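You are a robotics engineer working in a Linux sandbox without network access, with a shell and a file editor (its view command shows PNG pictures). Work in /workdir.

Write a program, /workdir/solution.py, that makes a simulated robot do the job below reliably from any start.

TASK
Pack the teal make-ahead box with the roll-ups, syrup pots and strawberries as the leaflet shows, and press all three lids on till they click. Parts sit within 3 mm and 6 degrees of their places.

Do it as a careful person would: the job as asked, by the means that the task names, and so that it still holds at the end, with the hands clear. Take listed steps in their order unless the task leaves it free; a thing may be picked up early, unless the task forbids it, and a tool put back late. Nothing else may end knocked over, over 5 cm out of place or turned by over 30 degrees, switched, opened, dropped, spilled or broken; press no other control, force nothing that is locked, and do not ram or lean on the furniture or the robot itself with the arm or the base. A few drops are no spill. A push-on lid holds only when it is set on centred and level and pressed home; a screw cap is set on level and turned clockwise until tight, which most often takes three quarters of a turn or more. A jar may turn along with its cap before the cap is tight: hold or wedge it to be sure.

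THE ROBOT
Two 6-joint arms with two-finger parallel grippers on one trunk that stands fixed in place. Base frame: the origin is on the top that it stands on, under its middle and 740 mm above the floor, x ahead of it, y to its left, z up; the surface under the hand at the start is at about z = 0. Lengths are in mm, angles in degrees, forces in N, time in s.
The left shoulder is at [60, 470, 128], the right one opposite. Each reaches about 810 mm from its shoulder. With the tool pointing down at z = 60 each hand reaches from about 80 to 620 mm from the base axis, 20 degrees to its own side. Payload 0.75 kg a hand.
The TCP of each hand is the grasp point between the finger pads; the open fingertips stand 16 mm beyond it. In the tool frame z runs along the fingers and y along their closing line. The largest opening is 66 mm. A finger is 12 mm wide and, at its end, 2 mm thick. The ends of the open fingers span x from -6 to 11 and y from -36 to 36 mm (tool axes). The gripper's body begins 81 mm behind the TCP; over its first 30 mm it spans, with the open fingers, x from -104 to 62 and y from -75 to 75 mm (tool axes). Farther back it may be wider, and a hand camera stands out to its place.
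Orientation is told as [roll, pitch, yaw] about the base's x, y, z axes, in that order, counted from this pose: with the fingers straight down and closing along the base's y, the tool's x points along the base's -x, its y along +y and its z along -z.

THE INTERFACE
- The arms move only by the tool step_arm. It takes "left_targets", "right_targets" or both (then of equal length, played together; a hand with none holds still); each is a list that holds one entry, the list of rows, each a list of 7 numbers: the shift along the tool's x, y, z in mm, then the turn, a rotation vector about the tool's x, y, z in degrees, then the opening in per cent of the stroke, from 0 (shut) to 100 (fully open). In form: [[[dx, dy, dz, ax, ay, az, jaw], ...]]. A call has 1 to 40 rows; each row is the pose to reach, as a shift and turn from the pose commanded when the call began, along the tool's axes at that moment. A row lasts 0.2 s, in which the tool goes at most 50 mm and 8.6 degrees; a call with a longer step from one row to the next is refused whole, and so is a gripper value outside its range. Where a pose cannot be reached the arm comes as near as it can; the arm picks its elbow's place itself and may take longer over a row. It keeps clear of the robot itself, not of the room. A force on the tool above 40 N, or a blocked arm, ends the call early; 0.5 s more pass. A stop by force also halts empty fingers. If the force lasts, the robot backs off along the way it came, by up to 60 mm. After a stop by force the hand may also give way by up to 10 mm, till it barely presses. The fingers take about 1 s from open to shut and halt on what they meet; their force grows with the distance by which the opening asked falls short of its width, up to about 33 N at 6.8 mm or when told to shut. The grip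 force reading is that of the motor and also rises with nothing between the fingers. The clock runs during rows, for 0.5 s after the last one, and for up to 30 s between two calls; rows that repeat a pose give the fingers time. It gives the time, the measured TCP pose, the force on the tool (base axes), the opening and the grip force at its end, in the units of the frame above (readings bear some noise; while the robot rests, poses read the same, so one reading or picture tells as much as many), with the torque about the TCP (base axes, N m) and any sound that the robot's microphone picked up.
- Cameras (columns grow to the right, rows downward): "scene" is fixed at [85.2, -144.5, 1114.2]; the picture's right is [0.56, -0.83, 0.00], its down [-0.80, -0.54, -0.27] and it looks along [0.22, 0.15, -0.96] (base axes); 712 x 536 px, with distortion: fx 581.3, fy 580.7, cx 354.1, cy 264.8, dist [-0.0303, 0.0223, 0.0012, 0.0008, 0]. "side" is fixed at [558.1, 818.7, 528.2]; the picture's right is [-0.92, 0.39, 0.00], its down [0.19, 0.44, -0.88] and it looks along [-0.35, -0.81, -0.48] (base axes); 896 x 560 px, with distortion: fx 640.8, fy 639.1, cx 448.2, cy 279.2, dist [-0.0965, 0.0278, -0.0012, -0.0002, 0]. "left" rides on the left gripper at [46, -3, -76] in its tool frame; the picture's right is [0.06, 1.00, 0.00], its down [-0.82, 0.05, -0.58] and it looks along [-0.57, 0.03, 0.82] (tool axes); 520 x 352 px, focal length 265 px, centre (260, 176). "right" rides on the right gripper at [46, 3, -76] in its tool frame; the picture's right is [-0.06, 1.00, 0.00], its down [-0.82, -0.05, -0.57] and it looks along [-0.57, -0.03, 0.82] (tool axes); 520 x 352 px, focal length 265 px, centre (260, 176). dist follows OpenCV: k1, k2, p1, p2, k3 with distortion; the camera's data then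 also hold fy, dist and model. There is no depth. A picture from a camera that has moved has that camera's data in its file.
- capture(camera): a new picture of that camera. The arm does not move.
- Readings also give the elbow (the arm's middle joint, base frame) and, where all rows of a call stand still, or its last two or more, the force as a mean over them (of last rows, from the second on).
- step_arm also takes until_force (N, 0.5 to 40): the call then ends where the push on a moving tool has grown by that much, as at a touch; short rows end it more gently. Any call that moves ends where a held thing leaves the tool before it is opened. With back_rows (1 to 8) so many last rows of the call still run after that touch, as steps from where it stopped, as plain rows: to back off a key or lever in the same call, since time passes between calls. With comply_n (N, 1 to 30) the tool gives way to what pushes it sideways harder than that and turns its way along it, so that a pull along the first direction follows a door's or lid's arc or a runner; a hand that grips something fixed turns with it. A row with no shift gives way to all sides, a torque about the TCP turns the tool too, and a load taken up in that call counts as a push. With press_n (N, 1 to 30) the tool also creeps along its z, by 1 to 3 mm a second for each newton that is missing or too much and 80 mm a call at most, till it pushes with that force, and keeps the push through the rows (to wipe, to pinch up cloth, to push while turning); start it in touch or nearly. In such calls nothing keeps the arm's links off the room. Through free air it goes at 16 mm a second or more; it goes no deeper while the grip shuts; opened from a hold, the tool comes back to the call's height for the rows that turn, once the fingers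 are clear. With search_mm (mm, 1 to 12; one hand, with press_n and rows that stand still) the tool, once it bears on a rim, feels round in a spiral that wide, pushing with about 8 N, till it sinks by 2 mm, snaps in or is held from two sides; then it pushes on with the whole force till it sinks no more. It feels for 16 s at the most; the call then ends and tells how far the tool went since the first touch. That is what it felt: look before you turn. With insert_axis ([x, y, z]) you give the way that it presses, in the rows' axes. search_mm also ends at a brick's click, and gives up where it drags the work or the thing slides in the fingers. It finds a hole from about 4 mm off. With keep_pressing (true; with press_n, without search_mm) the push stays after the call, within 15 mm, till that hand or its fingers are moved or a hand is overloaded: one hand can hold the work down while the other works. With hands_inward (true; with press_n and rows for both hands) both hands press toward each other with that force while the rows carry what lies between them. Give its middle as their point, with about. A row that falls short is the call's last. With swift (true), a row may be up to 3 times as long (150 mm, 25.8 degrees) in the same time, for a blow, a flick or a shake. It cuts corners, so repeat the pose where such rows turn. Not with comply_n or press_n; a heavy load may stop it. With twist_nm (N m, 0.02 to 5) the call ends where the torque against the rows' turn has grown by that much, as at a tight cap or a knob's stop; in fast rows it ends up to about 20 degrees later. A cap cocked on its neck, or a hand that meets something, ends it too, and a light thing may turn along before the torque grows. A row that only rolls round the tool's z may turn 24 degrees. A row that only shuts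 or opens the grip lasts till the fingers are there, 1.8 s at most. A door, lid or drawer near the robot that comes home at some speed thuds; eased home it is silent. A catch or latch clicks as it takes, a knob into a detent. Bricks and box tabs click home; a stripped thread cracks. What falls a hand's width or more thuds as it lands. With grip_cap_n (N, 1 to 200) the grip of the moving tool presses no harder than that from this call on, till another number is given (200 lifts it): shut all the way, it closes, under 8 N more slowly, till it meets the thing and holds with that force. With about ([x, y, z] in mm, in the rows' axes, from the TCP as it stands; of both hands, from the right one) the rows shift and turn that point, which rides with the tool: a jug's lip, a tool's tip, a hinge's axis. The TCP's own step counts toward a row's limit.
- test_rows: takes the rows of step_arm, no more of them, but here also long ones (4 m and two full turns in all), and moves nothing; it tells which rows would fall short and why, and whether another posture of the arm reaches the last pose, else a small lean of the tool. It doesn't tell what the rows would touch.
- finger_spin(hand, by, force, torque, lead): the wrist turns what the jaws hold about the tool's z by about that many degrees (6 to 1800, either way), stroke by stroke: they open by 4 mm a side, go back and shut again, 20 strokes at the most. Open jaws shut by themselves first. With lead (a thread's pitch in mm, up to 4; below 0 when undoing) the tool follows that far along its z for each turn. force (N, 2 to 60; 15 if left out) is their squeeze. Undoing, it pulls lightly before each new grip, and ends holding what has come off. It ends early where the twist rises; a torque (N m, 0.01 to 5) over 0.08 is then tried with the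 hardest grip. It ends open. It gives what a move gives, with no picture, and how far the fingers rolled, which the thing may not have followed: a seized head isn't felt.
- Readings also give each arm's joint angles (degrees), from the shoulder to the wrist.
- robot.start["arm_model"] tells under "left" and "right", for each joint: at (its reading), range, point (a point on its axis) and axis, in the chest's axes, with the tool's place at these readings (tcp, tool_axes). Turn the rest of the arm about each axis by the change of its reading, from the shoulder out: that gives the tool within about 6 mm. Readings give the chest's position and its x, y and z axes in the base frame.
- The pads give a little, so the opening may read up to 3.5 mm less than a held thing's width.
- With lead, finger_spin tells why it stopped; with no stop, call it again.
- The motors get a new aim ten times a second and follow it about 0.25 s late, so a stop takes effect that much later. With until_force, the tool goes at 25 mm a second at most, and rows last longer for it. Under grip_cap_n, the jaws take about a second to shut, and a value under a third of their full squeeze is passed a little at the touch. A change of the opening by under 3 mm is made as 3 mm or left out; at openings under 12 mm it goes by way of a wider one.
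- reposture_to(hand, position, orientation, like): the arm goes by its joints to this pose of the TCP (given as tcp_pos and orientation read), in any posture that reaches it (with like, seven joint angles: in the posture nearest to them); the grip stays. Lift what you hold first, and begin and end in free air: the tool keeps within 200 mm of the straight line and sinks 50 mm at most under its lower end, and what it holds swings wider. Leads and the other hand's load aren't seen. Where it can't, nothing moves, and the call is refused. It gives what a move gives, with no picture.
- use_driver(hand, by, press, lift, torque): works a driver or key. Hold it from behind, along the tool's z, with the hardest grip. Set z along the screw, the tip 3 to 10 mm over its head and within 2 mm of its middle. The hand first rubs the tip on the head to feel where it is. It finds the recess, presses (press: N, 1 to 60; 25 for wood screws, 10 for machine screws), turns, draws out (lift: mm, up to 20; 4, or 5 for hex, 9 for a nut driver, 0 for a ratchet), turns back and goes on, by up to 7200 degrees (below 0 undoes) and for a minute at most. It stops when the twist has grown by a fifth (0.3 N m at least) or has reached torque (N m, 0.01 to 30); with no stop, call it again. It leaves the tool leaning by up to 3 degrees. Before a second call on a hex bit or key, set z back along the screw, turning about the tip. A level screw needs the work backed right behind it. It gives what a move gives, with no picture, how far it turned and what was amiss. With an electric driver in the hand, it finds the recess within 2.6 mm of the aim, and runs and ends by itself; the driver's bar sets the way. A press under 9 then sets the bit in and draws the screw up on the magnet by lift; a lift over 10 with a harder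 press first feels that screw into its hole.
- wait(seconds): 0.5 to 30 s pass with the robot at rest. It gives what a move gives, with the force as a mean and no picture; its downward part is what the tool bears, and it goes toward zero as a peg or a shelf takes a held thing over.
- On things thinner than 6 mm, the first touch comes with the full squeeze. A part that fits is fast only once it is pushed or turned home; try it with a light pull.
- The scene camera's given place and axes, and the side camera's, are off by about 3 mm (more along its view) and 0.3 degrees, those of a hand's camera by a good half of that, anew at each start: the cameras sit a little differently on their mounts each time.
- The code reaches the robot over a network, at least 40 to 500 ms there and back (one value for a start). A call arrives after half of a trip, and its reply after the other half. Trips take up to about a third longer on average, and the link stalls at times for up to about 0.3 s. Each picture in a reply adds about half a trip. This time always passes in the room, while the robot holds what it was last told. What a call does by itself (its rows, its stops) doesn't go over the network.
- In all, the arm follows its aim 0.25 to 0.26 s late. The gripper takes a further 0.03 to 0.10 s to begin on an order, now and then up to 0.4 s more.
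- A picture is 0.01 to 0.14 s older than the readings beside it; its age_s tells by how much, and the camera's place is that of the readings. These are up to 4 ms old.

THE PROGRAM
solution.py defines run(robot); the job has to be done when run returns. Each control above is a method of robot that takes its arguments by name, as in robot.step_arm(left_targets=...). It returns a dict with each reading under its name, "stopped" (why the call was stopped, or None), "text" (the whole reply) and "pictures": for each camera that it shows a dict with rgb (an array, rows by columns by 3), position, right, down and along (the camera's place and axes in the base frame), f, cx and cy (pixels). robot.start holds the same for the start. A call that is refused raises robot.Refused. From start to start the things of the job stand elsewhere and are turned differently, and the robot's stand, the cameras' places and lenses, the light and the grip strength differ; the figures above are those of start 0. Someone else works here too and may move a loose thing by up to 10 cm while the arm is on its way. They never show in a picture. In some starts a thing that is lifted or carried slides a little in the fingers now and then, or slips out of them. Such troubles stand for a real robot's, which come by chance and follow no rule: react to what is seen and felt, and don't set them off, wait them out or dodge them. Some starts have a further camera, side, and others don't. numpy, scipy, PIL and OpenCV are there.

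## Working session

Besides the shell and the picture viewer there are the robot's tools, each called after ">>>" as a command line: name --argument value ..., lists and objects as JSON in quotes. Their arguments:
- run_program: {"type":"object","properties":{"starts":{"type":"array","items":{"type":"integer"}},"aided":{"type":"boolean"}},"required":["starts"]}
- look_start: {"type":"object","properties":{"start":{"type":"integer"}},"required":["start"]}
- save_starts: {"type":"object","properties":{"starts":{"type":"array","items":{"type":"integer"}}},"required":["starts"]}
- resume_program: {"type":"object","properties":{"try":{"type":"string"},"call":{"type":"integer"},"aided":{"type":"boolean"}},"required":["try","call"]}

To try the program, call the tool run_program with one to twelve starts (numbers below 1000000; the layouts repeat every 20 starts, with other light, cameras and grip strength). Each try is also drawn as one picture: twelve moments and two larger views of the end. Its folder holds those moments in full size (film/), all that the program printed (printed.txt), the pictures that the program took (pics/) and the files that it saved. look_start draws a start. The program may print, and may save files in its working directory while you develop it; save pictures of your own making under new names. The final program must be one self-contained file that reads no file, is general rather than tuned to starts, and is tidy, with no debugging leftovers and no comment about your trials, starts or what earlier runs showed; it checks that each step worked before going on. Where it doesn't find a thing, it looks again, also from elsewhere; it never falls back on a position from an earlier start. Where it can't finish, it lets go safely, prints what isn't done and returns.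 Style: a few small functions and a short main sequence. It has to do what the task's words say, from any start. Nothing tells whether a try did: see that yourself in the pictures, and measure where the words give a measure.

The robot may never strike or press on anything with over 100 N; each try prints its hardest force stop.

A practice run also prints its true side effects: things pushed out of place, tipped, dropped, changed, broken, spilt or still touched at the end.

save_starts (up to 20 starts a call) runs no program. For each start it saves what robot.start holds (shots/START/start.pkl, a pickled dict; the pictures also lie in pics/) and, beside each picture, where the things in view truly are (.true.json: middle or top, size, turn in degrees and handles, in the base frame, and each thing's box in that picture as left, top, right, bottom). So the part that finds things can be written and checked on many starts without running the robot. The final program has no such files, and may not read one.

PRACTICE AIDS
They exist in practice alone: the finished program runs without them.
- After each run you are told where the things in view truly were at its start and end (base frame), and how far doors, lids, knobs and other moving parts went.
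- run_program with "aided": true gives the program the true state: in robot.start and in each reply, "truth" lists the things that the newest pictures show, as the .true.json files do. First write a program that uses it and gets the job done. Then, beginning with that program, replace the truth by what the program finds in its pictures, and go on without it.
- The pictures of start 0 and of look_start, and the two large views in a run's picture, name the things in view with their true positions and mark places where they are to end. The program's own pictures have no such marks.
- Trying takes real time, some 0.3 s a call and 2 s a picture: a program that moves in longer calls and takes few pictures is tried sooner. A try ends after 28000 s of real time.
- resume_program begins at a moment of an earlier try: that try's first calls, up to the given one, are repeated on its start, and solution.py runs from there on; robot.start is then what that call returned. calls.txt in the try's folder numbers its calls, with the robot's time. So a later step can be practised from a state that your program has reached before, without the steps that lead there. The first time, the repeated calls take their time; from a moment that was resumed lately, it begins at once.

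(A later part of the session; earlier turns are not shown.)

```bash
cd /workdir; ls -la . dev dev/src dev/old dev/old/src1; wc -l dev/src/* dev/*.py
```

```text
.:
total 80
drwxr-xr-x  8 agent agent  4096 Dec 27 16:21 .
drwxr-xr-x 22 root  root   4096 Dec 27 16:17 ..
drwxr-xr-x  4 agent agent  4096 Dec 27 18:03 dev
drwxr-xr-x  2 agent agent  4096 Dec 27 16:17 pics
drwxr-xr-x 11 agent agent  4096 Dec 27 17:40 runs
drwxr-xr-x 22 agent agent  4096 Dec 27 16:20 shots
-rw-r--r--  1 agent agent 45955 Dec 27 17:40 solution.py
drwxr-xr-x  3 agent agent  4096 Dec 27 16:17 start0
drwxr-xr-x  2 agent agent  4096 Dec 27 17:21 w

dev:
total 236
drwxr-xr-x 4 agent agent  4096 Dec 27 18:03 .
drwxr-xr-x 8 agent agent  4096 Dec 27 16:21 ..
-rw-r--r-- 1 agent agent  2282 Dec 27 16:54 b1.py
-rw-r--r-- 1 agent agent  1157 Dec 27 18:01 c1.py
-rw-r--r-- 1 agent agent  1467 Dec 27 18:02 c2.py
-rw-r--r-- 1 agent agent  4378 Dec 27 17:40 dbg.py
-rw-r--r-- 1 agent agent  1370 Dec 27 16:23 ex1.py
-rw-r--r-- 1 agent agent  2966 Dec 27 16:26 ex2.py
-rw-r--r-- 1 agent agent  1950 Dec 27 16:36 ex3.py
-rw-r--r-- 1 agent agent  2668 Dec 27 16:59 ex4.py
-rw-r--r-- 1 agent agent  3492 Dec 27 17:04 exlib.py
-rw-r--r-- 1 agent agent  1774 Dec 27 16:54 f1.py
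-rw-r--r-- 1 agent agent  3434 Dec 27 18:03 fit.py
-rw-r--r-- 1 agent agent  3578 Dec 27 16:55 k1.py
-rw-r--r-- 1 agent agent  3823 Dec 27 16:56 k2.py
-rw-r--r-- 1 agent agent  1435 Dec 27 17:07 k3.py
-rw-r--r-- 1 agent agent   831 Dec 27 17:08 k4.py
-rw-r--r-- 1 agent agent   629 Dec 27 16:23 kin_test.py
-rw-r--r-- 1 agent agent  2698 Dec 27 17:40 lv.py
drwxr-xr-x 4 agent agent  4096 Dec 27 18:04 old
-rw-r--r-- 1 agent agent  5753 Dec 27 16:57 p1.py
-rw-r--r-- 1 agent agent  2228 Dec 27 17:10 p2.py
-rw-r--r-- 1 agent agent  1280 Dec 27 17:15 p3.py
-rw-r--r-- 1 agent agent   826 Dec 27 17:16 p4.py
-rw-r--r-- 1 agent agent  1337 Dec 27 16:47 plot.py
-rw-r--r-- 1 agent agent   580 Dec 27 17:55 q1.py
-rw-r--r-- 1 agent agent   812 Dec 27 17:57 q2.py
-rw-r--r-- 1 agent agent   715 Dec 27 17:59 q3.py
-rw-r--r-- 1 agent agent  1221 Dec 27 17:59 q4.py
-rw-r--r-- 1 agent agent  1314 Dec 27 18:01 q5.py
-rw-r--r-- 1 agent agent  1596 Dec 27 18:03 q6.py
-rw-r--r-- 1 agent agent   658 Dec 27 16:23 sheet.py
drwxr-xr-x 2 agent agent  4096 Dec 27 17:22 src
-rw-r--r-- 1 agent agent   708 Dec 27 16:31 t1.py
-rw-r--r-- 1 agent agent   472 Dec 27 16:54 t10.py
-rw-r--r-- 1 agent agent   493 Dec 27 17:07 t11.py
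-rw-r--r-- 1 agent agent   648 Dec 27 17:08 t12.py
-rw-r--r-- 1 agent agent   604 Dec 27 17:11 t13.py
-rw-r--r-- 1 agent agent  1181 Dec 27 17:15 t14.py
-rw-r--r-- 1 agent agent   818 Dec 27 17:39 t15.py
-rw-r--r-- 1 agent agent   491 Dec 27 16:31 t2.py
-rw-r--r-- 1 agent agent   943 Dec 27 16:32 t3.py
-rw-r--r-- 1 agent agent   913 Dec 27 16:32 t4.py
-rw-r--r-- 1 agent agent  1903 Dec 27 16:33 t5.py
-rw-r--r-- 1 agent agent   629 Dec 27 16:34 t6.py
-rw-r--r-- 1 agent agent   812 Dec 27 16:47 t7.py
-rw-r--r-- 1 agent agent   668 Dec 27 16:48 t8.py
-rw-r--r-- 1 agent agent   586 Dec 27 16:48 t9.py
-rw-r--r-- 1 agent agent  4882 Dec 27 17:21 tool.py
-rw-r--r-- 1 agent agent 11721 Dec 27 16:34 v0.py
-rw-r--r-- 1 agent agent  3706 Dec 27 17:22 x1.py
-rw-r--r-- 1 agent agent  9127 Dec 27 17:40 x2.py

dev/old:
total 16
drwxr-xr-x 4 agent agent 4096 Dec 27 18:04 .
drwxr-xr-x 4 agent agent 4096 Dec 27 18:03 ..
drwxr-xr-x 2 agent agent 4096 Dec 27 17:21 src0
drwxr-xr-x 2 agent agent 4096 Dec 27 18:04 src1

dev/old/src1:
total 52
drwxr-xr-x 2 agent agent 4096 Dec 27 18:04 .
drwxr-xr-x 4 agent agent 4096 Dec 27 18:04 ..
-rw-r--r-- 1 agent agent 5849 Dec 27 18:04 a_geometry.py
-rw-r--r-- 1 agent agent 6529 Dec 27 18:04 b_vision.py
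-rw-r--r-- 1 agent agent 5425 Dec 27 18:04 c_parts.py
-rw-r--r-- 1 agent agent 2622 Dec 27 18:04 d_belief.py
-rw-r--r-- 1 agent agent 8352 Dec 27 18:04 e_arm.py
-rw-r--r-- 1 agent agent 3673 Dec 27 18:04 f_room.py

dev/src:
total 56
drwxr-xr-x 2 agent agent 4096 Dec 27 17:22 .
drwxr-xr-x 4 agent agent 4096 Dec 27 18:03 ..
-rw-r--r-- 1 agent agent 6062 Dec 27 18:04 a_geometry.py
-rw-r--r-- 1 agent agent 9482 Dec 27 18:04 b_vision.py
-rw-r--r-- 1 agent agent 6793 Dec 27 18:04 c_parts.py
-rw-r--r-- 1 agent agent 2622 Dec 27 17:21 d_belief.py
-rw-r--r-- 1 agent agent 8352 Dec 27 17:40 e_arm.py
-rw-r--r-- 1 agent agent 3673 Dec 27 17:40 f_room.py
   154 dev/src/a_geometry.py
   181 dev/src/b_vision.py
   153 dev/src/c_parts.py
    69 dev/src/d_belief.py
   169 dev/src/e_arm.py
    76 dev/src/f_room.py
    30 dev/b1.py
    18 dev/c1.py
    22 dev/c2.py
    72 dev/dbg.py
    18 dev/ex1.py
    42 dev/ex2.py
    32 dev/ex3.py
    34 dev/ex4.py
    58 dev/exlib.py
    25 dev/f1.py
    42 dev/fit.py
    48 dev/k1.py
    57 dev/k2.py
    27 dev/k3.py
    12 dev/k4.py
    13 dev/kin_test.py
    33 dev/lv.py
    70 dev/p1.py
    24 dev/p2.py
    22 dev/p3.py
    10 dev/p4.py
    20 dev/plot.py
    14 dev/q1.py
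    12 dev/q2.py
    12 dev/q3.py
    25 dev/q4.py
    19 dev/q5.py
    19 dev/q6.py
     9 dev/sheet.py
    13 dev/t1.py
     5 dev/t10.py
    10 dev/t11.py
     7 dev/t12.py
     5 dev/t13.py
    19 dev/t14.py
    12 dev/t15.py
     8 dev/t2.py
    17 dev/t3.py
    15 dev/t4.py
    31 dev/t5.py
    11 dev/t6.py
    16 dev/t7.py
    12 dev/t8.py
    11 dev/t9.py
    73 dev/tool.py
   192 dev/v0.py
    75 dev/x1.py
   169 dev/x2.py
  2342 total
```

```bash
cd /workdir; cat dev/src/a_geometry.py dev/src/b_vision.py
```

```text
"""Packs the make-ahead box as its leaflet shows and presses the three lids on.

The scene camera finds the things; the hand cameras measure them by matching
outlines of known shapes. The same pictures calibrate the arms, whose motor
readings are some degrees off. Lengths are in mm, angles in degrees.
"""
from collections import namedtuple
from dataclasses import dataclass
from itertools import product

import cv2
import numpy as np
from numpy.linalg import inv, norm
from scipy import ndimage
from scipy.linalg import block_diag
from scipy.spatial import ConvexHull
from scipy.spatial.transform import Rotation


# ---------------------------------------------------------------- geometry

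def pose(place=(0, 0, 0), turn=(0, 0, 0)):
    """A 4 x 4 pose from a place and a rotation vector."""
    T = np.eye(4)
    T[:3, :3] = cv2.Rodrigues(np.radians(np.asarray(turn, float)))[0]
    T[:3, 3] = place
    return T


def level(x=0, y=0, z=0, yaw=0):
    return pose((x, y, z), (0, 0, yaw))


def twist(T):
    """The place and the rotation vector of a pose, as six numbers."""
    return np.r_[T[:3, 3], Rotation.from_matrix(T[:3, :3]).as_rotvec(degrees=True)]


def nudged(T, step):
    return T @ pose(step[:3], step[3:])


DOWN = pose(turn=(0, 180, 0))


def raised(T, height):
    return level(z=height) @ T


def adjoint(T):
    """Turns small steps of the frame T into steps of the frame that T is told in."""
    R = T[:3, :3]
    return np.block([[R, np.radians(np.cross(T[:3, 3], R, axisb=0, axisc=0))], [0 * R, R]])


def heading(T):
    return np.degrees(np.arctan2(T[1, 0], T[0, 0]))


def wrap(angle, period=360):
    return (angle + period / 2) % period - period / 2


def carried(T, points):
    return np.asarray(points, float) @ T[:3, :3].T + T[:3, 3]


def block(xs, ys, zs):
    return np.array([(x, y, z) for x in xs for y in ys for z in zs], float)


def lathe(profile, sides=32):
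    """The corners of a round solid from its (radius, height) profile."""
    a = np.arange(sides) * 2 * np.pi / sides
    return np.vstack([np.c_[r * np.cos(a), r * np.sin(a), np.full(sides, z)] for r, z in profile])


def rounded(x, y, radius, profile, steps=3):
    """Copies of an (outset, height) profile round a rectangle with round corners."""
    out, z = np.array(profile, float).T
    loop = []
    for k, (sx, sy) in enumerate([(1, 1), (-1, 1), (-1, -1), (1, -1)]):
        for a in (k + np.linspace(0, 1, steps + 1)) * np.pi / 2:
            loop.append(np.c_[sx * (x - radius) + (radius + out) * np.cos(a),
                              sy * (y - radius) + (radius + out) * np.sin(a), z])
    return loop


def wall(loop):
    """The convex pieces between neighbouring profiles of a closed loop."""
    return [np.r_[a, b] for a, b in zip(loop, loop[1:] + loop[:1]) if norm(a - b) > 1e-6]


class Shape:
    """A union of convex solids, with sample points along its edges."""

    def __init__(self, solids, spacing=3.0):
        hulls = [ConvexHull(points) for points in solids]
        self.corners = [h.points[h.vertices] for h in hulls]
        self.planes = [np.unique(h.equations.round(5), axis=0) for h in hulls]
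        every = np.vstack(self.corners)
        self.bounds = block(*zip(every.min(0), every.max(0)))
        samples = []
        for k, hull in enumerate(hulls):
            rows = self._edge_samples(hull, spacing)
            for planes in self.planes[:k] + self.planes[k + 1:]:
                rows = rows[(rows[:, :3] @ planes[:, :3].T + planes[:, 3]).max(1) > 0.02]
            samples.append(rows)
        samples = np.vstack(samples)
        self.points, self.along, self.face_a, self.face_b = np.split(samples[:, :12], 4, axis=1)
        self.length = samples[:, 12]
        self.sharp = (self.face_a * self.face_b).sum(1) < 0.6

    @staticmethod
    def _edge_samples(hull, spacing):
        rows, normals = [], hull.equations[:, :3]
        for i, triangle in enumerate(hull.simplices):
            for corner, j in enumerate(hull.neighbors[i]):
                if j > i and normals[i] @ normals[j] < 0.9999:
                    a, b = hull.points[np.delete(triangle, corner)]
                    size = norm(b - a)
                    n = max(1, round(size / spacing))
                    rows += [[*(a + (b - a) * (m + 0.5) / n), *(b - a) / size,
                              *normals[i], *normals[j], size / n] for m in range(n)]
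        return np.array(rows)

    @staticmethod
    def _near(seen, rays, grow):
        """Which rays pass through the rectangle round these points of a camera's frame."""
        if seen[:, 2].min() < 5:
            return np.full(len(rays), seen[:, 2].max() > 5)
        flat, margin = seen[:, :2] / seen[:, 2:], (2 * abs(grow) + 0.1) / seen[:, 2].min()
        return ((rays[:, :2] > flat.min(0) - margin) & (rays[:, :2] < flat.max(0) + margin)).all(1)

    def depth(self, T, rays, grow=0.0):
        """How deep the rays (x, y, 1) of a camera go before they meet the shape at T."""
        depth, back = np.full(len(rays), np.inf), inv(T)
        if not self._near(carried(T, self.bounds), rays, grow).any():
            return depth
        origin, ways = back[:3, 3], rays @ back[:3, :3].T
        for corners, planes in zip(self.corners, self.planes):
            near = self._near(carried(T, corners), rays, grow)
            if near.any():
                slope = ways[near] @ planes[:, :3].T + 1e-12
                t = -(planes[:, :3] @ origin + planes[:, 3] - grow) / slope
                enter, leave = np.where(slope < 0, t, 0).max(1), np.where(slope > 0, t, np.inf).min(1)
                depth[near] = np.minimum(depth[near], np.where(enter < leave, enter, np.inf))
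        return depth

    def gap(self, points):
        """About how far the nearest of these points is from the shape, up to 15; negative inside."""
        low, high = self.bounds[0] - 15, self.bounds[-1] + 15
        points = points[((points > low) & (points < high)).all(1)]
        return min((points @ planes[:, :3].T + planes[:, 3]).max(1).min(initial=15) for planes in self.planes)


# ---------------------------------------------------------------- pictures

WOOD = np.array([190, 152, 110])
WOOD_RANGE = ((18, 46), (0.25, 0.58), (60, 252))


def in_range(image, bounds):
    """From 0 to 1: whether colours lie within soft bounds of hue, saturation and value."""
    hsv = cv2.cvtColor(image.astype(np.float32), cv2.COLOR_RGB2HSV)
    hsv[..., 0] = (hsv[..., 0] + 60) % 360 - 60
    low, high = np.array(bounds, float).T
    return np.clip(np.minimum(hsv - low, high - hsv) / (4, 0.12, 50) + 0.5, 0, 1).prod(-1)


class View:
    """A picture without distortion."""

    def __init__(self, picture):
        rgb = picture["rgb"]
        self.focal = picture["f"]
        self.centre = np.array([picture["cx"], picture["cy"]]) - 0.5
        if picture.get("dist") is not None:
            u, v = self.centre
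            given = np.array([[self.focal, 0, u], [0, picture["fy"], v], [0, 0, 1]])
            ideal = np.array([[self.focal, 0, u], [0, self.focal, v], [0, 0, 1]])
            rgb = cv2.undistort(rgb, given, np.array(picture["dist"], float), None, ideal)
        self.image = cv2.GaussianBlur(rgb.astype(np.float32), (0, 0), 0.6)
        self.size = np.array(rgb.shape[1::-1])
        turn = Rotation.from_matrix(np.c_[picture["right"], picture["down"], picture["along"]])
        self.told_pose = pose(picture["position"], turn.as_rotvec(degrees=True))

    def pixels(self, points):
        return points[..., :2] / points[..., 2:] * self.focal + self.centre

    def rays(self, pixels):
        return np.c_[(pixels - self.centre) / self.focal, np.ones(len(pixels))]

    def holds(self, pixels):
        return ((pixels > 3) & (pixels < self.size - 4)).all(-1)

    def colours(self, pixels):
        return cv2.remap(self.image, pixels.astype(np.float32), None, cv2.INTER_LINEAR,
                         borderMode=cv2.BORDER_REPLICATE)

    def likeness(self, ranges):
        """How well each pixel lies in one of these colour ranges, with the table top as a white card."""
        wood = in_range(self.image, WOOD_RANGE) > 0.5
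        gain = WOOD / np.median(self.image[wood], axis=0) if wood.mean() > 0.03 else 1
        return np.max([in_range(self.image * gain, bounds) for bounds in ranges], axis=0)


class Outline:
    """The edges of a shape that a view shows, given the shape's pose T in the camera."""

    def __init__(self, view, shape, T, covers=()):
        points, turn = carried(T, shape.points), T[:3, :3]
        front_a = (shape.face_a @ turn.T * points).sum(1) < 0
        front_b = (shape.face_b @ turn.T * points).sum(1) < 0
        drawn = np.where(shape.sharp, front_a | front_b, front_a ^ front_b)
        i = np.flatnonzero(drawn & (points[:, 2] > 20))
        i = i[view.holds(view.pixels(points[i]))]
        for cover, place, grow in [*covers, (shape, T, -0.1)]:
            i = i[cover.depth(place, points[i] / points[i, 2:], grow) > points[i, 2] - 0.3]
        points, self.index = points[i], i
        self.pixels = view.pixels(points)
        step = view.pixels(points + 0.1 * shape.along[i] @ turn.T) - self.pixels + 1e-9
        self.tangent = step / norm(step, axis=1, keepdims=True)
        self.normal = self.tangent @ [[0, 1], [-1, 0]]
        inside = [np.isfinite(shape.depth(T, view.rays(self.pixels + s * self.normal))) for s in (1.2, -1.2)]
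        self.normal[inside[0]] *= -1
        self.outer = inside[0] != inside[1]
        self.weight = np.minimum(10 * norm(step, axis=1) * shape.length[i], 6) * np.where(self.outer, 1, 0.3)
        pull = np.c_[self.normal, -(self.normal * points[:, :2]).sum(1) / points[:, 2]]
        pull = pull * view.focal / points[:, 2:] @ turn
        self.slopes = np.c_[pull, np.radians(np.cross(shape.points[i], pull))]

    def evidence(self, view, tint, reach):
        """Where edges cross each sample's normal, and how much each looks like the shape's."""
        steps = np.arange(-2 * reach - 6, 2 * reach + 7) / 2
        line = self.pixels[:, None] + steps[:, None] * self.normal[:, None]
        strips = [view.colours(line + s * self.tangent[:, None]) for s in (-1, 0, 1)]
        colour = sum(strips) / 3
        scale = ndimage.uniform_filter1d(colour.mean(2), 9, axis=1) + 40
        change = norm(np.roll(colour, -1, 1) - np.roll(colour, 1, 1), axis=2) / scale
        sideways = norm(strips[2] - strips[0], axis=2) / scale / 2
        before, after = np.roll(change, 1, 1), np.roll(change, -1, 1)
        peak = (change > before) & (change >= after) & (abs(steps) <= reach)
        offset = steps + peak * 0.25 * (before - after) / np.minimum(before - 2 * change + after, -1e-6)
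        hue = tint(colour)
        drop = np.clip(np.roll(hue, 4, 1) - np.roll(hue, -4, 1), -0.2, 0.8)
        likeness = np.where(self.outer[:, None], 0.2 + drop, 0.6)
        return offset, peak * likeness * change ** 2 / (change ** 2 + 4 * sideways ** 2 + 0.04 ** 2)


def best_guess(outline, strength, doubt, reach):
    """The step of pose, among those that the doubt allows, that lays most samples on edges."""
    random = np.random.default_rng(0)
    rows, middle = np.arange(len(strength))[:, None], strength.shape[1] // 2
    mean, spread, firmness = np.zeros(6), doubt, inv(doubt)
    for blur in np.geomspace(max(reach / 5, 1.5), 0.8, 6):
        field = np.minimum(ndimage.gaussian_filter1d(strength, 2 * blur, axis=1) * 5 * blur, 1)
        guesses = random.multivariate_normal(mean, spread, 600, check_valid="ignore")
        columns = np.clip(np.rint(2 * outline.slopes @ guesses.T).astype(int) + middle, 0, 2 * middle)
        score = 0.1 * outline.weight @ field[rows, columns] - 0.5 * (guesses @ firmness * guesses).sum(1)
        best = guesses[np.argsort(score)[-30:]]
        mean, spread = best[-8:].mean(0), 1.5 * np.cov(best.T)
    return mean


Fit = namedtuple("Fit", "pose information pull share score surprise")


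def match(view, shape, tint, T, doubt, covers=()):
    """Lays a shape on its edges, starting from T with the covariance doubt.

    Gives the pose, the information and the pull that the edges have on it, and how much
    they confirm of the silhouette (share) and of all edges (score); None if little is in view.
    """
    expected, firmness = T, inv(doubt)
    for stage in range(4):
        outline = Outline(view, shape, T, covers)
        if outline.weight.sum() < 25:
            return None
        J = outline.slopes
        if stage == 0:
            reach = int(np.clip(3 * np.sqrt(np.percentile((J @ doubt * J).sum(1), 80)), 3, 60))
            T = nudged(T, best_guess(outline, outline.evidence(view, tint, reach)[1], doubt, reach))
            continue
        offset, strength = outline.evidence(view, tint, 7)
        step, so_far = np.zeros(6), twist(inv(expected) @ T)
        for width in np.geomspace(2.5 / stage, 0.7, 6):
            miss = offset - (J @ step)[:, None]
            vote = strength * np.exp(-0.5 * (miss / width) ** 2)
            total = vote.sum(1)
            weight = outline.weight * total / (total + 0.15) / (15 * width ** 2)
            information = J.T @ (J * weight[:, None])
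            pull = J.T @ (weight * (vote * miss).sum(1) / (total + 1e-9))
            step += np.linalg.solve(information + firmness, pull - firmness @ (so_far + step))
        T = nudged(T, step)
    confirmed = np.minimum(total / np.where(outline.outer, 0.6, 0.45), 1)
    share, score = (np.average(confirmed, weights=outline.weight * k + 1e-6) for k in (outline.outer, 1))
    shift = twist(inv(expected) @ T)
    return Fit(T, information, firmness @ shift, share, score, shift @ firmness @ shift)


CELL = 2.5
TABLE = np.stack(np.meshgrid(np.arange(-40, 600, CELL), np.arange(-620, 660, CELL), indexing="ij"), -1)


def footprint(solids, yaw):
    """A pattern that is positive under the solids and negative round them."""
    corners = [carried(level(yaw=yaw), solid)[:, 1::-1] / CELL for solid in solids]
    half = int(abs(np.vstack(corners)).max()) + 7

    def filled(groups):
        mask = np.zeros((2 * half + 1, 2 * half + 1), np.uint8)
        for points in groups:
            cv2.fillConvexPoly(mask, cv2.convexHull(np.rint((points + half) * 8).astype(np.int32)), 1, shift=3)
        return mask

    inside, distance = filled(corners), ndimage.distance_transform_edt(1 - filled([np.vstack(corners)]))
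    round_it = (distance > 1) & (distance < 5)
    return (inside / inside.sum() - round_it / round_it.sum()).astype(np.float32)


def likely_places(view, camera, solids, ranges, floor=3):
    """Where upright solids in these colours may stand: (x, y, yaw), the likeliest first."""
    likeness, corners = view.likeness(ranges).astype(np.float32), np.vstack(solids)
    plan = np.zeros(TABLE.shape[:2], np.float32)
    for z in np.linspace(corners[:, 2].min(), corners[:, 2].max(), 7)[1::2]:
        seen = carried(inv(camera), np.dstack([TABLE, np.full(plan.shape, floor + z)]))
        pixels = view.pixels(np.maximum(seen, (-np.inf, -np.inf, 1))).astype(np.float32)
        plan += cv2.remap(likeness, pixels, None, cv2.INTER_LINEAR) / 3
    yaws = np.arange(0, 180, np.degrees(5 / abs(corners[:, :2]).max()))
    scores = np.array([cv2.filter2D(plan, -1, footprint(solids, yaw)) for yaw in yaws])
    best = scores.max(0) * (TABLE[..., 0] < 520)
    peaks = np.argwhere((best == ndimage.maximum_filter(best, 9)) & (best > 0.2))
    peaks = sorted(map(tuple, peaks), key=lambda cell: -best[cell])[:14]
    return [(*TABLE[i, j], yaws[scores[:, i, j].argmax()]) for i, j in peaks]
```

```bash
cd /workdir; cat dev/src/c_parts.py dev/src/d_belief.py
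```

```text
# ---------------------------------------------------------------- the parts
# A part's origin is the middle of its underside, a roll-up's is on its axis.
# The box's x points to its pot end.

SIGNS = (-1, 1)


def box_solids():
    solids = wall(rounded(114.8, 93, 6.8, [(-3.2, 0), (0, 3.2), (0, 55.2), (-0.8, 56), (-2.2, 56),
                                           (-3, 55.2), (-3, 0.5)]))
    ring = wall(rounded(21.65, 21.65, 21.65, [(0, 1), (0, 10.9), (-2.15, 10.9), (-2.15, 1)], 4))
    for s in SIGNS:
        solids += [block((17, 58), (s * y - 1.43, s * y + 1.43), (1, 13)) for y in (20.55, 73.55)]
        solids += [block((56.6, 59.4), (s * 19.4, s * 74.7), (1, 13.01))]
        solids += [block((9 + k * 2.6, 9 + k * 5.45), (s * 83.3, s * 91), (1, 42.5)) for k in SIGNS]
        solids += [block((106, 113), (s * 2.6, s * 5.45), (1, 42.5))]
        solids += [piece + (83.5, s * 47, 0) for piece in ring]
    return solids + [block((-112.3, 112.3), (-90.5, 90.5), (0.6, 3))]


def divider_solids(half, ribs):
    plate = np.r_[block((4.7 - half, half - 4.7), (-2, 2), [0]), block((-half, half), (-2, 2), (4.7, 46))]
    return [plate] + [block((s * 2.6, s * 5.5), (-6, 6), (0.2, 38.5)) for s in SIGNS if ribs]


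def rack_solids():
    solids = [block((-54, 54), (-86, 86), (0, 3)), block((-29.8, 29.8), (-1.8, 1.8), (1, 40))]
    for s in SIGNS:
        for k in SIGNS:
            solids += [block((s * 50.9, s * 53.9), (k * 12, k * 79), (1, 12))]
            solids += [block((s * 31.2, s * 36.9), (k * y - 1.85, k * y + 1.85), (1, 15))
                       for y in (10.5, 41.65, 48.6, 79.7)]
    return solids


def roll_solids():
    profile = [(10.7, -47.6), (12.8, -44.8), (12.8, 44.8), (10.7, 47.6)]
    return [lathe(profile)[:, [2, 0, 1]]]


def pot_solids():
    collar = rounded(21.4, 21.4, 21.4, [(0, 26.5), (0, 33), (-1.9, 33), (-1.9, 26.5)], 6)
    return [lathe([(18.3, 0), (19.4, 26.6)])] + wall(collar)


def berry_solids():
    profile = [(7.4, -18.5), (11.1, -17.5), (15.1, -12), (16.6, -5), (15.4, 2), (13.2, 9), (9.7, 16),
               (5.6, 22), (1.5, 23.6)]
    lying = level(-0.5, -0.3, 14.2, -7) @ pose(turn=(0, 24.2, 0))
    return [carried(lying, lathe(profile, 24)[:, [2, 0, 1]])]


def lid_solids():
    handle = np.vstack(rounded(34.8, 7.8, 2, [(0, 12), (0, 25.3), (-1.7, 27)], 2))
    return [handle, block((-118.5, 118.5), (-96.5, 96.5), (0, 8.5))]


def tray_solids():
    rim = [(-1, 0), (0, 3), (0, 9.5), (-1, 10.5), (-2.5, 10.5), (-3.5, 9.5), (-4, 0.2)]
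    return [np.vstack(rounded(158, 153, 12, [(0, 0.1), (0, 4.3)]))] + wall(rounded(160, 155, 14, rim))


def both_fingers(finger, opening):
    return [(np.array(finger) + (0, opening / 2, 0)) * (1, s, 1) for s in SIGNS]


PAD = (3, 0, 16)          # the middle of the fingertips, in the tool's frame
FINGER_OUTLINE = [(8.75, 0, 16), (-1.5, 0, 16), (23.2, 36.7, -60), (-29.85, 7.9, -62)]
FINGER = np.r_[block((-1.5, 8.75), (0, 1.5), [16]), block((-18, 18), (1, 18.5), [-24]),
               block((-28, 29), (2.5, 26), [-48]), block((-22, 22), (3, 26), [-78])]
CARRIAGE = block((-22, 22), (7, 60), (-78, -58))
HAND = [block((-22, 22), (-75, 75), (-105, -78.5)), block((-35, 25), (-30, 30), (-240, -100)),
        block((-104, -30), (-32, 32), (-150, -101))]


def contrast(more, less, gain):
    """A tint that tells how much the colour channels 'more' outweigh the channels 'less'."""
    def tint(colours):
        a, b = colours[..., more].mean(-1), colours[..., less].mean(-1)
        return gain * (a - b) / (a + b + 20)
    return tint


def teal(colours):
    return np.clip(contrast([1, 2], [0], 5)(colours), -0.1, 1)


def white(colours):
    return np.log(colours.min(-1) + 20)


def black(colours):
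    return np.clip((110 - colours.max(-1)) / 50, 0, 1)


WARM, COOL = contrast([0], [2], 2.5), contrast([2], [0], 4)
RED, YELLOW = contrast([0], [1], 2.5), contrast([1], [2], 2.5)
TEAL_RANGE = ((160, 200), (0.36, 2), (20, 999))
GREY_RANGE = ((-99, 999), (-1, 0.28), (45, 999))
WHITE_RANGE = ((-99, 999), (-1, 0.3), (150, 999))
ROUND, HALVES = range(0, 360, 15), (0, 180)


@dataclass(eq=False)
class Kind:
    """A kind of thing: how it looks, and how it is held."""

    name: str
    count: int
    solids: list
    tint: object              # a function of colour that falls across its silhouette
    colours: list
    coloured: int = 1         # so many of the first solids show these colours
    turns: tuple = HALVES     # the turns about z that leave it the same
    holds: tuple = ()         # the points that the fingers may close on
    past: float = 0           # how far the fingertips go past that point
    width: float = 0          # between the fingers
    squeeze: float = 200      # N
    across: bool = False      # the fingers close along its x instead of its y
    leans: tuple = (0,)       # how the tool may lean about its x
    soft: bool = False        # it flattens in the grip

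    def __post_init__(self):
        self.shape = Shape(self.solids)
        self.bottom, self.top = self.shape.bounds[[0, -1], 2]

    def grip(self, hold, spin, lean):
        """The pose of the tool that holds the thing."""
        return (level(*hold, spin + 90 * self.across) @ pose(turn=(lean, 0, 0)) @ DOWN
                @ pose((-PAD[0], 0, self.past - PAD[2])))


TRAY = Kind("tray", 2, tray_solids(), COOL, [GREY_RANGE])
BOX = Kind("box", 1, box_solids(), teal, [TEAL_RANGE], coloured=16, turns=(0,),
           holds=[(-14, 91.5, 42), (-14, -91.5, 42)], past=12, width=3)
LID = Kind("box lid", 1, lid_solids(), teal, [TEAL_RANGE], holds=[(0, 0, 21)], past=6, width=15.6)
RACK = Kind("rack", 1, rack_solids(), WARM, [((17, 31), (0.52, 2), (90, 999))],
            holds=[(0, 0, 30)], past=10, width=3.6)
LONG = Kind("long divider", 1, divider_solids(88.5, True), white, [WHITE_RANGE],
            holds=[(0, 0, 32)], past=6, width=12)
SHORT = Kind("short divider", 1, divider_solids(50, False), white, [WHITE_RANGE],
             holds=[(0, 0, 37)], past=10, width=4)
ROLL = Kind("roll-up", 4, roll_solids(), WARM, [((27, 40), (0.56, 2), (40, 999))],
            holds=[(0, 0, 0)], past=6, width=25.6, squeeze=4, leans=(0, -9, 9, -14, 14), soft=True)
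CAP = Kind("pot lid", 2, [lathe([(24, 0), (24, 9.4), (23.4, 10.4)])], YELLOW, [((39, 62), (0.52, 2), (60, 999))],
           turns=ROUND, holds=[(0, 0, 6)], past=3.5, width=48, squeeze=8)
BERRY = Kind("strawberry", 2, berry_solids(), RED, [((-15, 14), (0.5, 2), (30, 999))],
             turns=(0,), holds=[(0, 0, 11)], past=4.5, width=43, squeeze=5, across=True)
POT = Kind("syrup pot", 2, pot_solids(), white, [WHITE_RANGE, ((10, 27), (0.55, 2), (40, 190))],
           turns=ROUND, holds=[(0, 0, 29.5)], past=7, width=42, squeeze=8)
KINDS = [TRAY, BOX, LID, RACK, ROLL, CAP, BERRY, LONG, SHORT, POT]


# ---------------------------------------------------------------- what is where

def variances(*spreads):
    return np.diag(np.square(np.array(spreads, float)))


class Belief:
    """A Kalman filter over the poses of cameras and things and the errors of the arms."""

    def __init__(self):
        self.links, self.doubt = [], np.zeros((0, 0))

    def add(self, link, doubt):
        self.links.append(link)
        self.doubt = block_diag(self.doubt, doubt)
        return slice(len(self.doubt) - len(doubt), len(self.doubt))

    def between(self, camera, thing):
        """The thing's pose in the camera, its slopes in the filter's state, and its covariance."""
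        place = thing.place()
        J = thing.slopes(place) - camera.slopes(place)
        noise = adjoint(inv(place) @ camera.place())
        noise = noise @ variances(0.2, 0.2, 0.3, 0.05, 0.05, 0.05) @ noise.T
        return inv(camera.place()) @ place, J, J @ self.doubt @ J.T + noise

    def update(self, camera, thing, fit):
        so_far = np.zeros(len(self.doubt))
        for _ in range(3):
            T, J, spread = self.between(camera, thing)
            gain = self.doubt @ J.T @ inv(np.eye(6) + fit.information @ spread)
            total = gain @ (fit.information @ (twist(inv(T) @ fit.pose) + J @ so_far) + fit.pull)
            for link in self.links:
                link.correct((total - so_far)[link.span])
            so_far = total
        self.doubt -= gain @ fit.information @ J @ self.doubt
        self.doubt = (self.doubt + self.doubt.T) / 2


class Link:
    """A frame with an uncertain pose, fixed in the room or riding on a parent link."""

    def __init__(self, belief, T, doubt, parent=None):
        self.belief, self.pose, self.parent = belief, T, parent
        self.span = belief.add(self, doubt)

    def place(self):
        return self.parent.place() @ self.pose if self.parent else self.pose

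    def own_slopes(self):
        return np.eye(6)

    def slopes(self, frame):
        """How a frame that rides on this link moves with the filter's state."""
        J = self.parent.slopes(frame) if self.parent else np.zeros((6, len(self.belief.doubt)))
        J[:, self.span] = adjoint(inv(frame) @ self.place()) @ self.own_slopes()
        return J

    def correct(self, step):
        self.pose = nudged(self.pose, step)

    def loosen(self, doubt):
        self.belief.doubt[self.span, self.span] += doubt

    def restart(self, T, doubt, parent=None):
        self.pose, self.parent = T, parent
        self.belief.doubt[self.span] = self.belief.doubt[:, self.span] = 0
        self.loosen(doubt)
```

```bash
cd /workdir; cat dev/src/e_arm.py dev/src/f_room.py
```

```text
# ---------------------------------------------------------------- the arms

SHOULDERS = {"left": (60, 470, 128), "right": (60, -470, 128)}
JOINTS = [((0, 0, 0), 2), ((0, 0, 0), 1), ((59.55, 0, 300), 1),
          ((0, 0, 200), 2), ((0, 0, 100), 1), ((0, 0, 104.8), 2)]
MASSES = [(0.8, (0, 0, 0)), (0.8, (20, 0, 210)), (0.32, (0, 0, 105)),
          (0.41, (0, 0, 50)), (0.12, (0, 0, 45)), (0.8, (10, 0, 0))]
MOUNTS = {"left": pose((46.39, -2.54, -75.6), (-28.087, -26.462, 83.622)),
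          "right": pose((46.5, 2.6, -75.45), (-26.872, -28.548, 90.208))}
STROKE = 66


def joint_frames(side, angles):
    """The frames of the six joints, and last that of the tool."""
    frames = [pose(SHOULDERS[side])]
    for angle, (offset, axis) in zip(angles, JOINTS):
        frames.append(frames[-1] @ pose(offset, np.eye(3)[axis] * angle))
    return frames[1:] + [frames[-1] @ pose((0, 0, 95))]


def wrist_of(side, tool):
    return tool[:3, 3] - 199.8 * tool[:3, 2] - SHOULDERS[side]


def joint_angles(side, tool):
    wrist = wrist_of(side, tool)
    upper, fore, crank = np.hypot(59.55, 300), 300, np.arctan2(59.55, 300)
    bend = np.arccos(np.clip((wrist @ wrist - upper ** 2 - fore ** 2) / (2 * upper * fore), -1, 1))
    waist = np.arctan2(wrist[1], wrist[0])
    shoulder = (np.arctan2(norm(wrist[:2]), wrist[2]) - crank
                - np.arctan2(fore * np.sin(bend), upper + fore * np.cos(bend)))
    forearm = Rotation.from_euler("ZY", [waist, shoulder + bend + crank]).as_matrix()
    hand = Rotation.from_matrix(forearm.T @ tool[:3, :3]).as_euler("ZYZ")
    return np.degrees([waist, shoulder, bend + crank, *hand])


def gravity_torques(frames):
    centres = np.array([carried(frame, centre) for frame, (_, centre) in zip(frames, MASSES)])
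    weights = np.outer([mass for mass, _ in MASSES], (0, 0, -9.81e-3))
    return np.array([frames[j][:3, axis] @ np.cross(centres[j:] - frames[j][:3, 3], weights[j:]).sum(0)
                     for j, (_, axis) in enumerate(JOINTS)])


class Arm(Link):
    """An arm whose link is its tool's true pose.

    Its errors are six joint offsets, three joints' sag under gravity and its base's shift.
    It commands each joint ahead of its goal by what friction will hold back.
    """

    def __init__(self, robot, side, belief):
        self.robot, self.side = robot, side
        self.errors = np.r_[np.zeros(6), -0.06, -0.08, -0.2, np.zeros(3)]
        super().__init__(belief, None, variances(1.5, 1.5, 1.5, 3, 2, 2.5, 0.05, 0.08, 0.2, 0.7, 0.7, 1.8))
        self.read(robot.start)
        self.aim = self.read_pose
        self.jaw = min(self.opening, STROKE)
        self.way = np.zeros(6)                      # how each joint turned last, from -1 to 1
        self.friction = np.array([0.08, 0.25, 0.45, 0.18, 0.2, 0.16])
        self.lag_doubt = np.array([variances(1, s) for s in (0.04, 0.25, 0.15, 0.05, 0.06, 0.05)])

    def read(self, reply):
        self.reply = reply
        turn = Rotation.from_euler("xyz", reply[self.side + "_orientation"], degrees=True)
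        self.read_pose = pose(reply[self.side + "_tcp_pos"], turn.as_rotvec(degrees=True)) @ DOWN
        self.angles = joint_angles(self.side, self.read_pose)
        self.torques = gravity_torques(joint_frames(self.side, self.angles))
        self.opening = reply[self.side + "_opening"]
        self.correct(0)

    def bias(self, torques):
        return self.errors[:6] + np.r_[0, self.errors[6:9], 0, 0] * torques

    def correct(self, step):
        self.errors = self.errors + step
        self.frames = joint_frames(self.side, self.angles + self.bias(self.torques))
        self.pose = pose(self.errors[9:]) @ self.frames[-1]

    def own_slopes(self):
        back = inv(self.frames[-1])
        turns = np.array([adjoint(back @ frame)[:, 3 + axis]
                          for frame, (_, axis) in zip(self.frames, JOINTS)]).T
        return np.c_[turns, (turns * self.torques)[:, 1:4], adjoint(back)[:, :3]]

    def readings_for(self, tool):
        """The joint readings at which the tool truly has this pose, and the torques there."""
        angles = joint_angles(self.side, pose(-self.errors[9:]) @ tool)
        torques = gravity_torques(joint_frames(self.side, angles))
        return angles - self.bias(torques), torques

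    def strain(self, tool):
        """Grows as a pose comes nearer to the limits of reach, and passes 1 at them."""
        angles = self.readings_for(tool)[0]
        reach = norm(wrist_of(self.side, tool))
        return max((reach - 400) / 197, (angles[4] - 60) / 62, abs(angles[5]) / 168, abs(angles[3]) / 150)

    def lead(self, torques):
        sag = np.array([0, 0.45 - 0.15 * torques[1], -0.3, 0, 0, 0])
        return sag + self.way * (self.friction + [0, 0.08 * abs(torques[1]), 0, 0, 0, 0])

    def learn_lag(self, travel):
        """After a free move: corrects the friction and what the robot is taken to aim at."""
        aimed = joint_angles(self.side, self.aim)
        for j, miss in enumerate(aimed - self.angles - self.lead(self.torques)):
            doubt, slopes = self.lag_doubt[j], np.array([1, self.way[j]])
            doubt[0, 0] += 0.08 ** 2 + (0.3 * min(travel / 200, 1)) ** 2 + 25 * (abs(miss) > 1.2)
            gain = doubt @ slopes / (slopes @ doubt @ slopes + 0.13 ** 2)
            doubt -= np.outer(gain, slopes @ doubt)
            aimed[j] -= gain[0] * miss
            self.friction[j] += gain[1] * miss
        self.aim = joint_frames(self.side, aimed)[-1]

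    def route(self, goals, pace):
        """Tool poses along straight lines through the goals, turning the way the wrist can."""
        here, poses = self.pose, []
        for goal in goals:
            spin = wrap(heading(goal) - heading(here))
            a, b = joint_angles(self.side, here), joint_angles(self.side, goal)
            spin += 360 * np.round(((b[0] - b[5]) - (a[0] - a[5]) - spin) / 360)
            lean = twist(inv(level(yaw=spin) @ here) @ goal)[3:]
            shift = goal[:3, 3] - here[:3, 3]
            n = int(max(norm(shift) / pace, (abs(spin) + norm(lean)) / 6)) + 1
            for part in np.arange(1, n + 1) / n:
                between = level(yaw=spin * part) @ here @ pose(turn=lean * part)
                between[:3, 3] = here[:3, 3] + shift * part
                poses.append(between)
            here = goal
        return poses

    def send(self, aims, **options):
        """Commands these poses one after the other, in as many calls as it takes."""
        steps = []
        for last, aim in zip([self.aim] + aims, aims):
            step = twist(inv(last) @ aim)
            n = int(max(norm(step[:3]) / 48, norm(step[3:]) / 8.3)) + 1
            steps += [nudged(last, step * k / n) for k in range(1, n + 1)]
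        for k in range(0, len(steps), 40):
            rows = [[*twist(inv(self.aim) @ aim).tolist(), 100 * self.jaw / STROKE] for aim in steps[k:k + 40]]
            self.read(self.robot.step_arm(**{self.side + "_targets": [rows]}, **options))
            if self.reply["stopped"]:
                self.aim = self.read_pose
                return False
            self.aim = steps[k:k + 40][-1]
        return True

    def move(self, *goals, jaw=None, pace=30, touch=False, **options):
        """Takes the tool through these true poses; with touch, it may be held up on the way."""
        self.jaw = self.jaw if jaw is None else float(np.clip(jaw, 0, STROKE))
        start, last, aims = self.pose, self.angles, []
        for tool in self.route(goals, pace):
            angles, torques = self.readings_for(tool)
            self.way, last = np.clip(self.way + (angles - last) / 0.1, -1, 1), angles
            aims.append(joint_frames(self.side, angles + self.lead(torques))[-1])
        done = self.send(aims + aims[-1:], **options)
        travel = norm(twist(inv(start) @ self.pose) * (1, 1, 1, 2, 2, 2))
        self.loosen(variances(*[0.02] * 6, 0, 0, 0, 0.1, 0.1, 0.1) * travel / 100)
        if done and not touch:
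            self.learn_lag(travel)
        return done

    def set_jaw(self, jaw, **options):
        self.jaw = float(np.clip(jaw, 0, STROKE))
        self.send([self.aim] * 2, **options)

    def miss(self, goal):
        """How far the tool is from a pose: along and about the base's axes."""
        return np.r_[self.pose[:3, 3] - goal[:3, 3], twist(self.pose @ inv(goal))[3:]]


# ---------------------------------------------------------------- looking

NUDGED = variances(6, 6, 2, 1.5, 1.5, 5)


class Thing(Link):
    def __init__(self, belief, kind, T, doubt):
        super().__init__(belief, T, doubt)
        self.kind = kind
        self.slack = NUDGED       # the covariance of what may befall it unseen


class Room:
    """The robot, its cameras and the things that it knows of."""

    def __init__(self, robot):
        self.robot, self.belief, self.things = robot, Belief(), []
        self.arms = {side: Arm(robot, side, self.belief) for side in SHOULDERS}
        self.cameras = {side: Link(self.belief, MOUNTS[side], variances(2, 2, 2.5, 0.25, 0.25, 0.25), arm)
                        for side, arm in self.arms.items()}
        scene = robot.start["pictures"]["scene"]
        turn = Rotation.from_matrix(np.c_[scene["right"], scene["down"], scene["along"]])
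        self.cameras["scene"] = Link(self.belief, pose(scene["position"], turn.as_rotvec(degrees=True)),
                                     variances(3, 3, 5, 0.3, 0.3, 0.3))

    def capture(self, name):
        return View(self.robot.capture(camera=name)["pictures"][name])

    def calibrate_mount(self, side):
        """The open fingers show how a hand's camera sits on its mount."""
        arm, camera = self.arms[side], self.cameras[side]
        fingers = Link(self.belief, np.eye(4), np.zeros((6, 6)), arm)
        T, _, doubt = self.belief.between(camera, fingers)
        fit = match(self.capture(side), Shape(both_fingers(FINGER_OUTLINE, arm.opening)), black, T, doubt)
        if fit and fit.share > 0.6:
            self.belief.update(camera, fingers, fit)

    def hand_shapes(self):
        return {arm: Shape(both_fingers(FINGER, arm.opening) + HAND, 100) for arm in self.arms.values()}

    def covers(self, camera, hands):
        """The shapes that may hide things from a camera, by their owners."""
        back = inv(camera.place())
        covers = {thing: (thing.kind.shape, back @ thing.place(), 0.7) for thing in self.things}
        return {**covers, **{arm: (shape, back @ arm.place(), 1.0) for arm, shape in hands.items()}}

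    def observe(self, camera, view, thing, covers, slack=None):
        """Measures a thing: True if it is seen, False if it is missing, None if it is out of view.

        With slack, a covariance, it is also sought as far off as it may have been moved.
        """
        kind, others = thing.kind, [cover for owner, cover in covers.items() if owner is not thing]
        T, _, doubt = self.belief.between(camera, thing)
        fit = match(view, kind.shape, kind.tint, T, doubt, others)
        if fit is None:
            return None
        firm = fit.share > 0.55 and fit.surprise < 20
        if slack is not None:
            moved = match(view, kind.shape, kind.tint, T, doubt + slack, others)
            if moved and moved.share > 0.55 and (not firm or moved.share > fit.share + 0.06):
                thing.loosen(slack)
                fit, firm = moved, True
        if firm:
            self.belief.update(camera, thing, fit)
        return firm

    def look(self, name, *focus):
        """Measures all that a camera sees, and tells what became of the first thing in focus."""
        camera, view, seen = self.cameras[name], self.capture(name), {}
        hands = self.hand_shapes()
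        for thing in sorted(self.things, key=lambda thing: (thing in focus, -len(thing.kind.shape.points))):
            slack = thing.slack if thing in focus else None
            seen[thing] = self.observe(camera, view, thing, self.covers(camera, hands), slack)
        return seen[focus[0]] if focus else None
```

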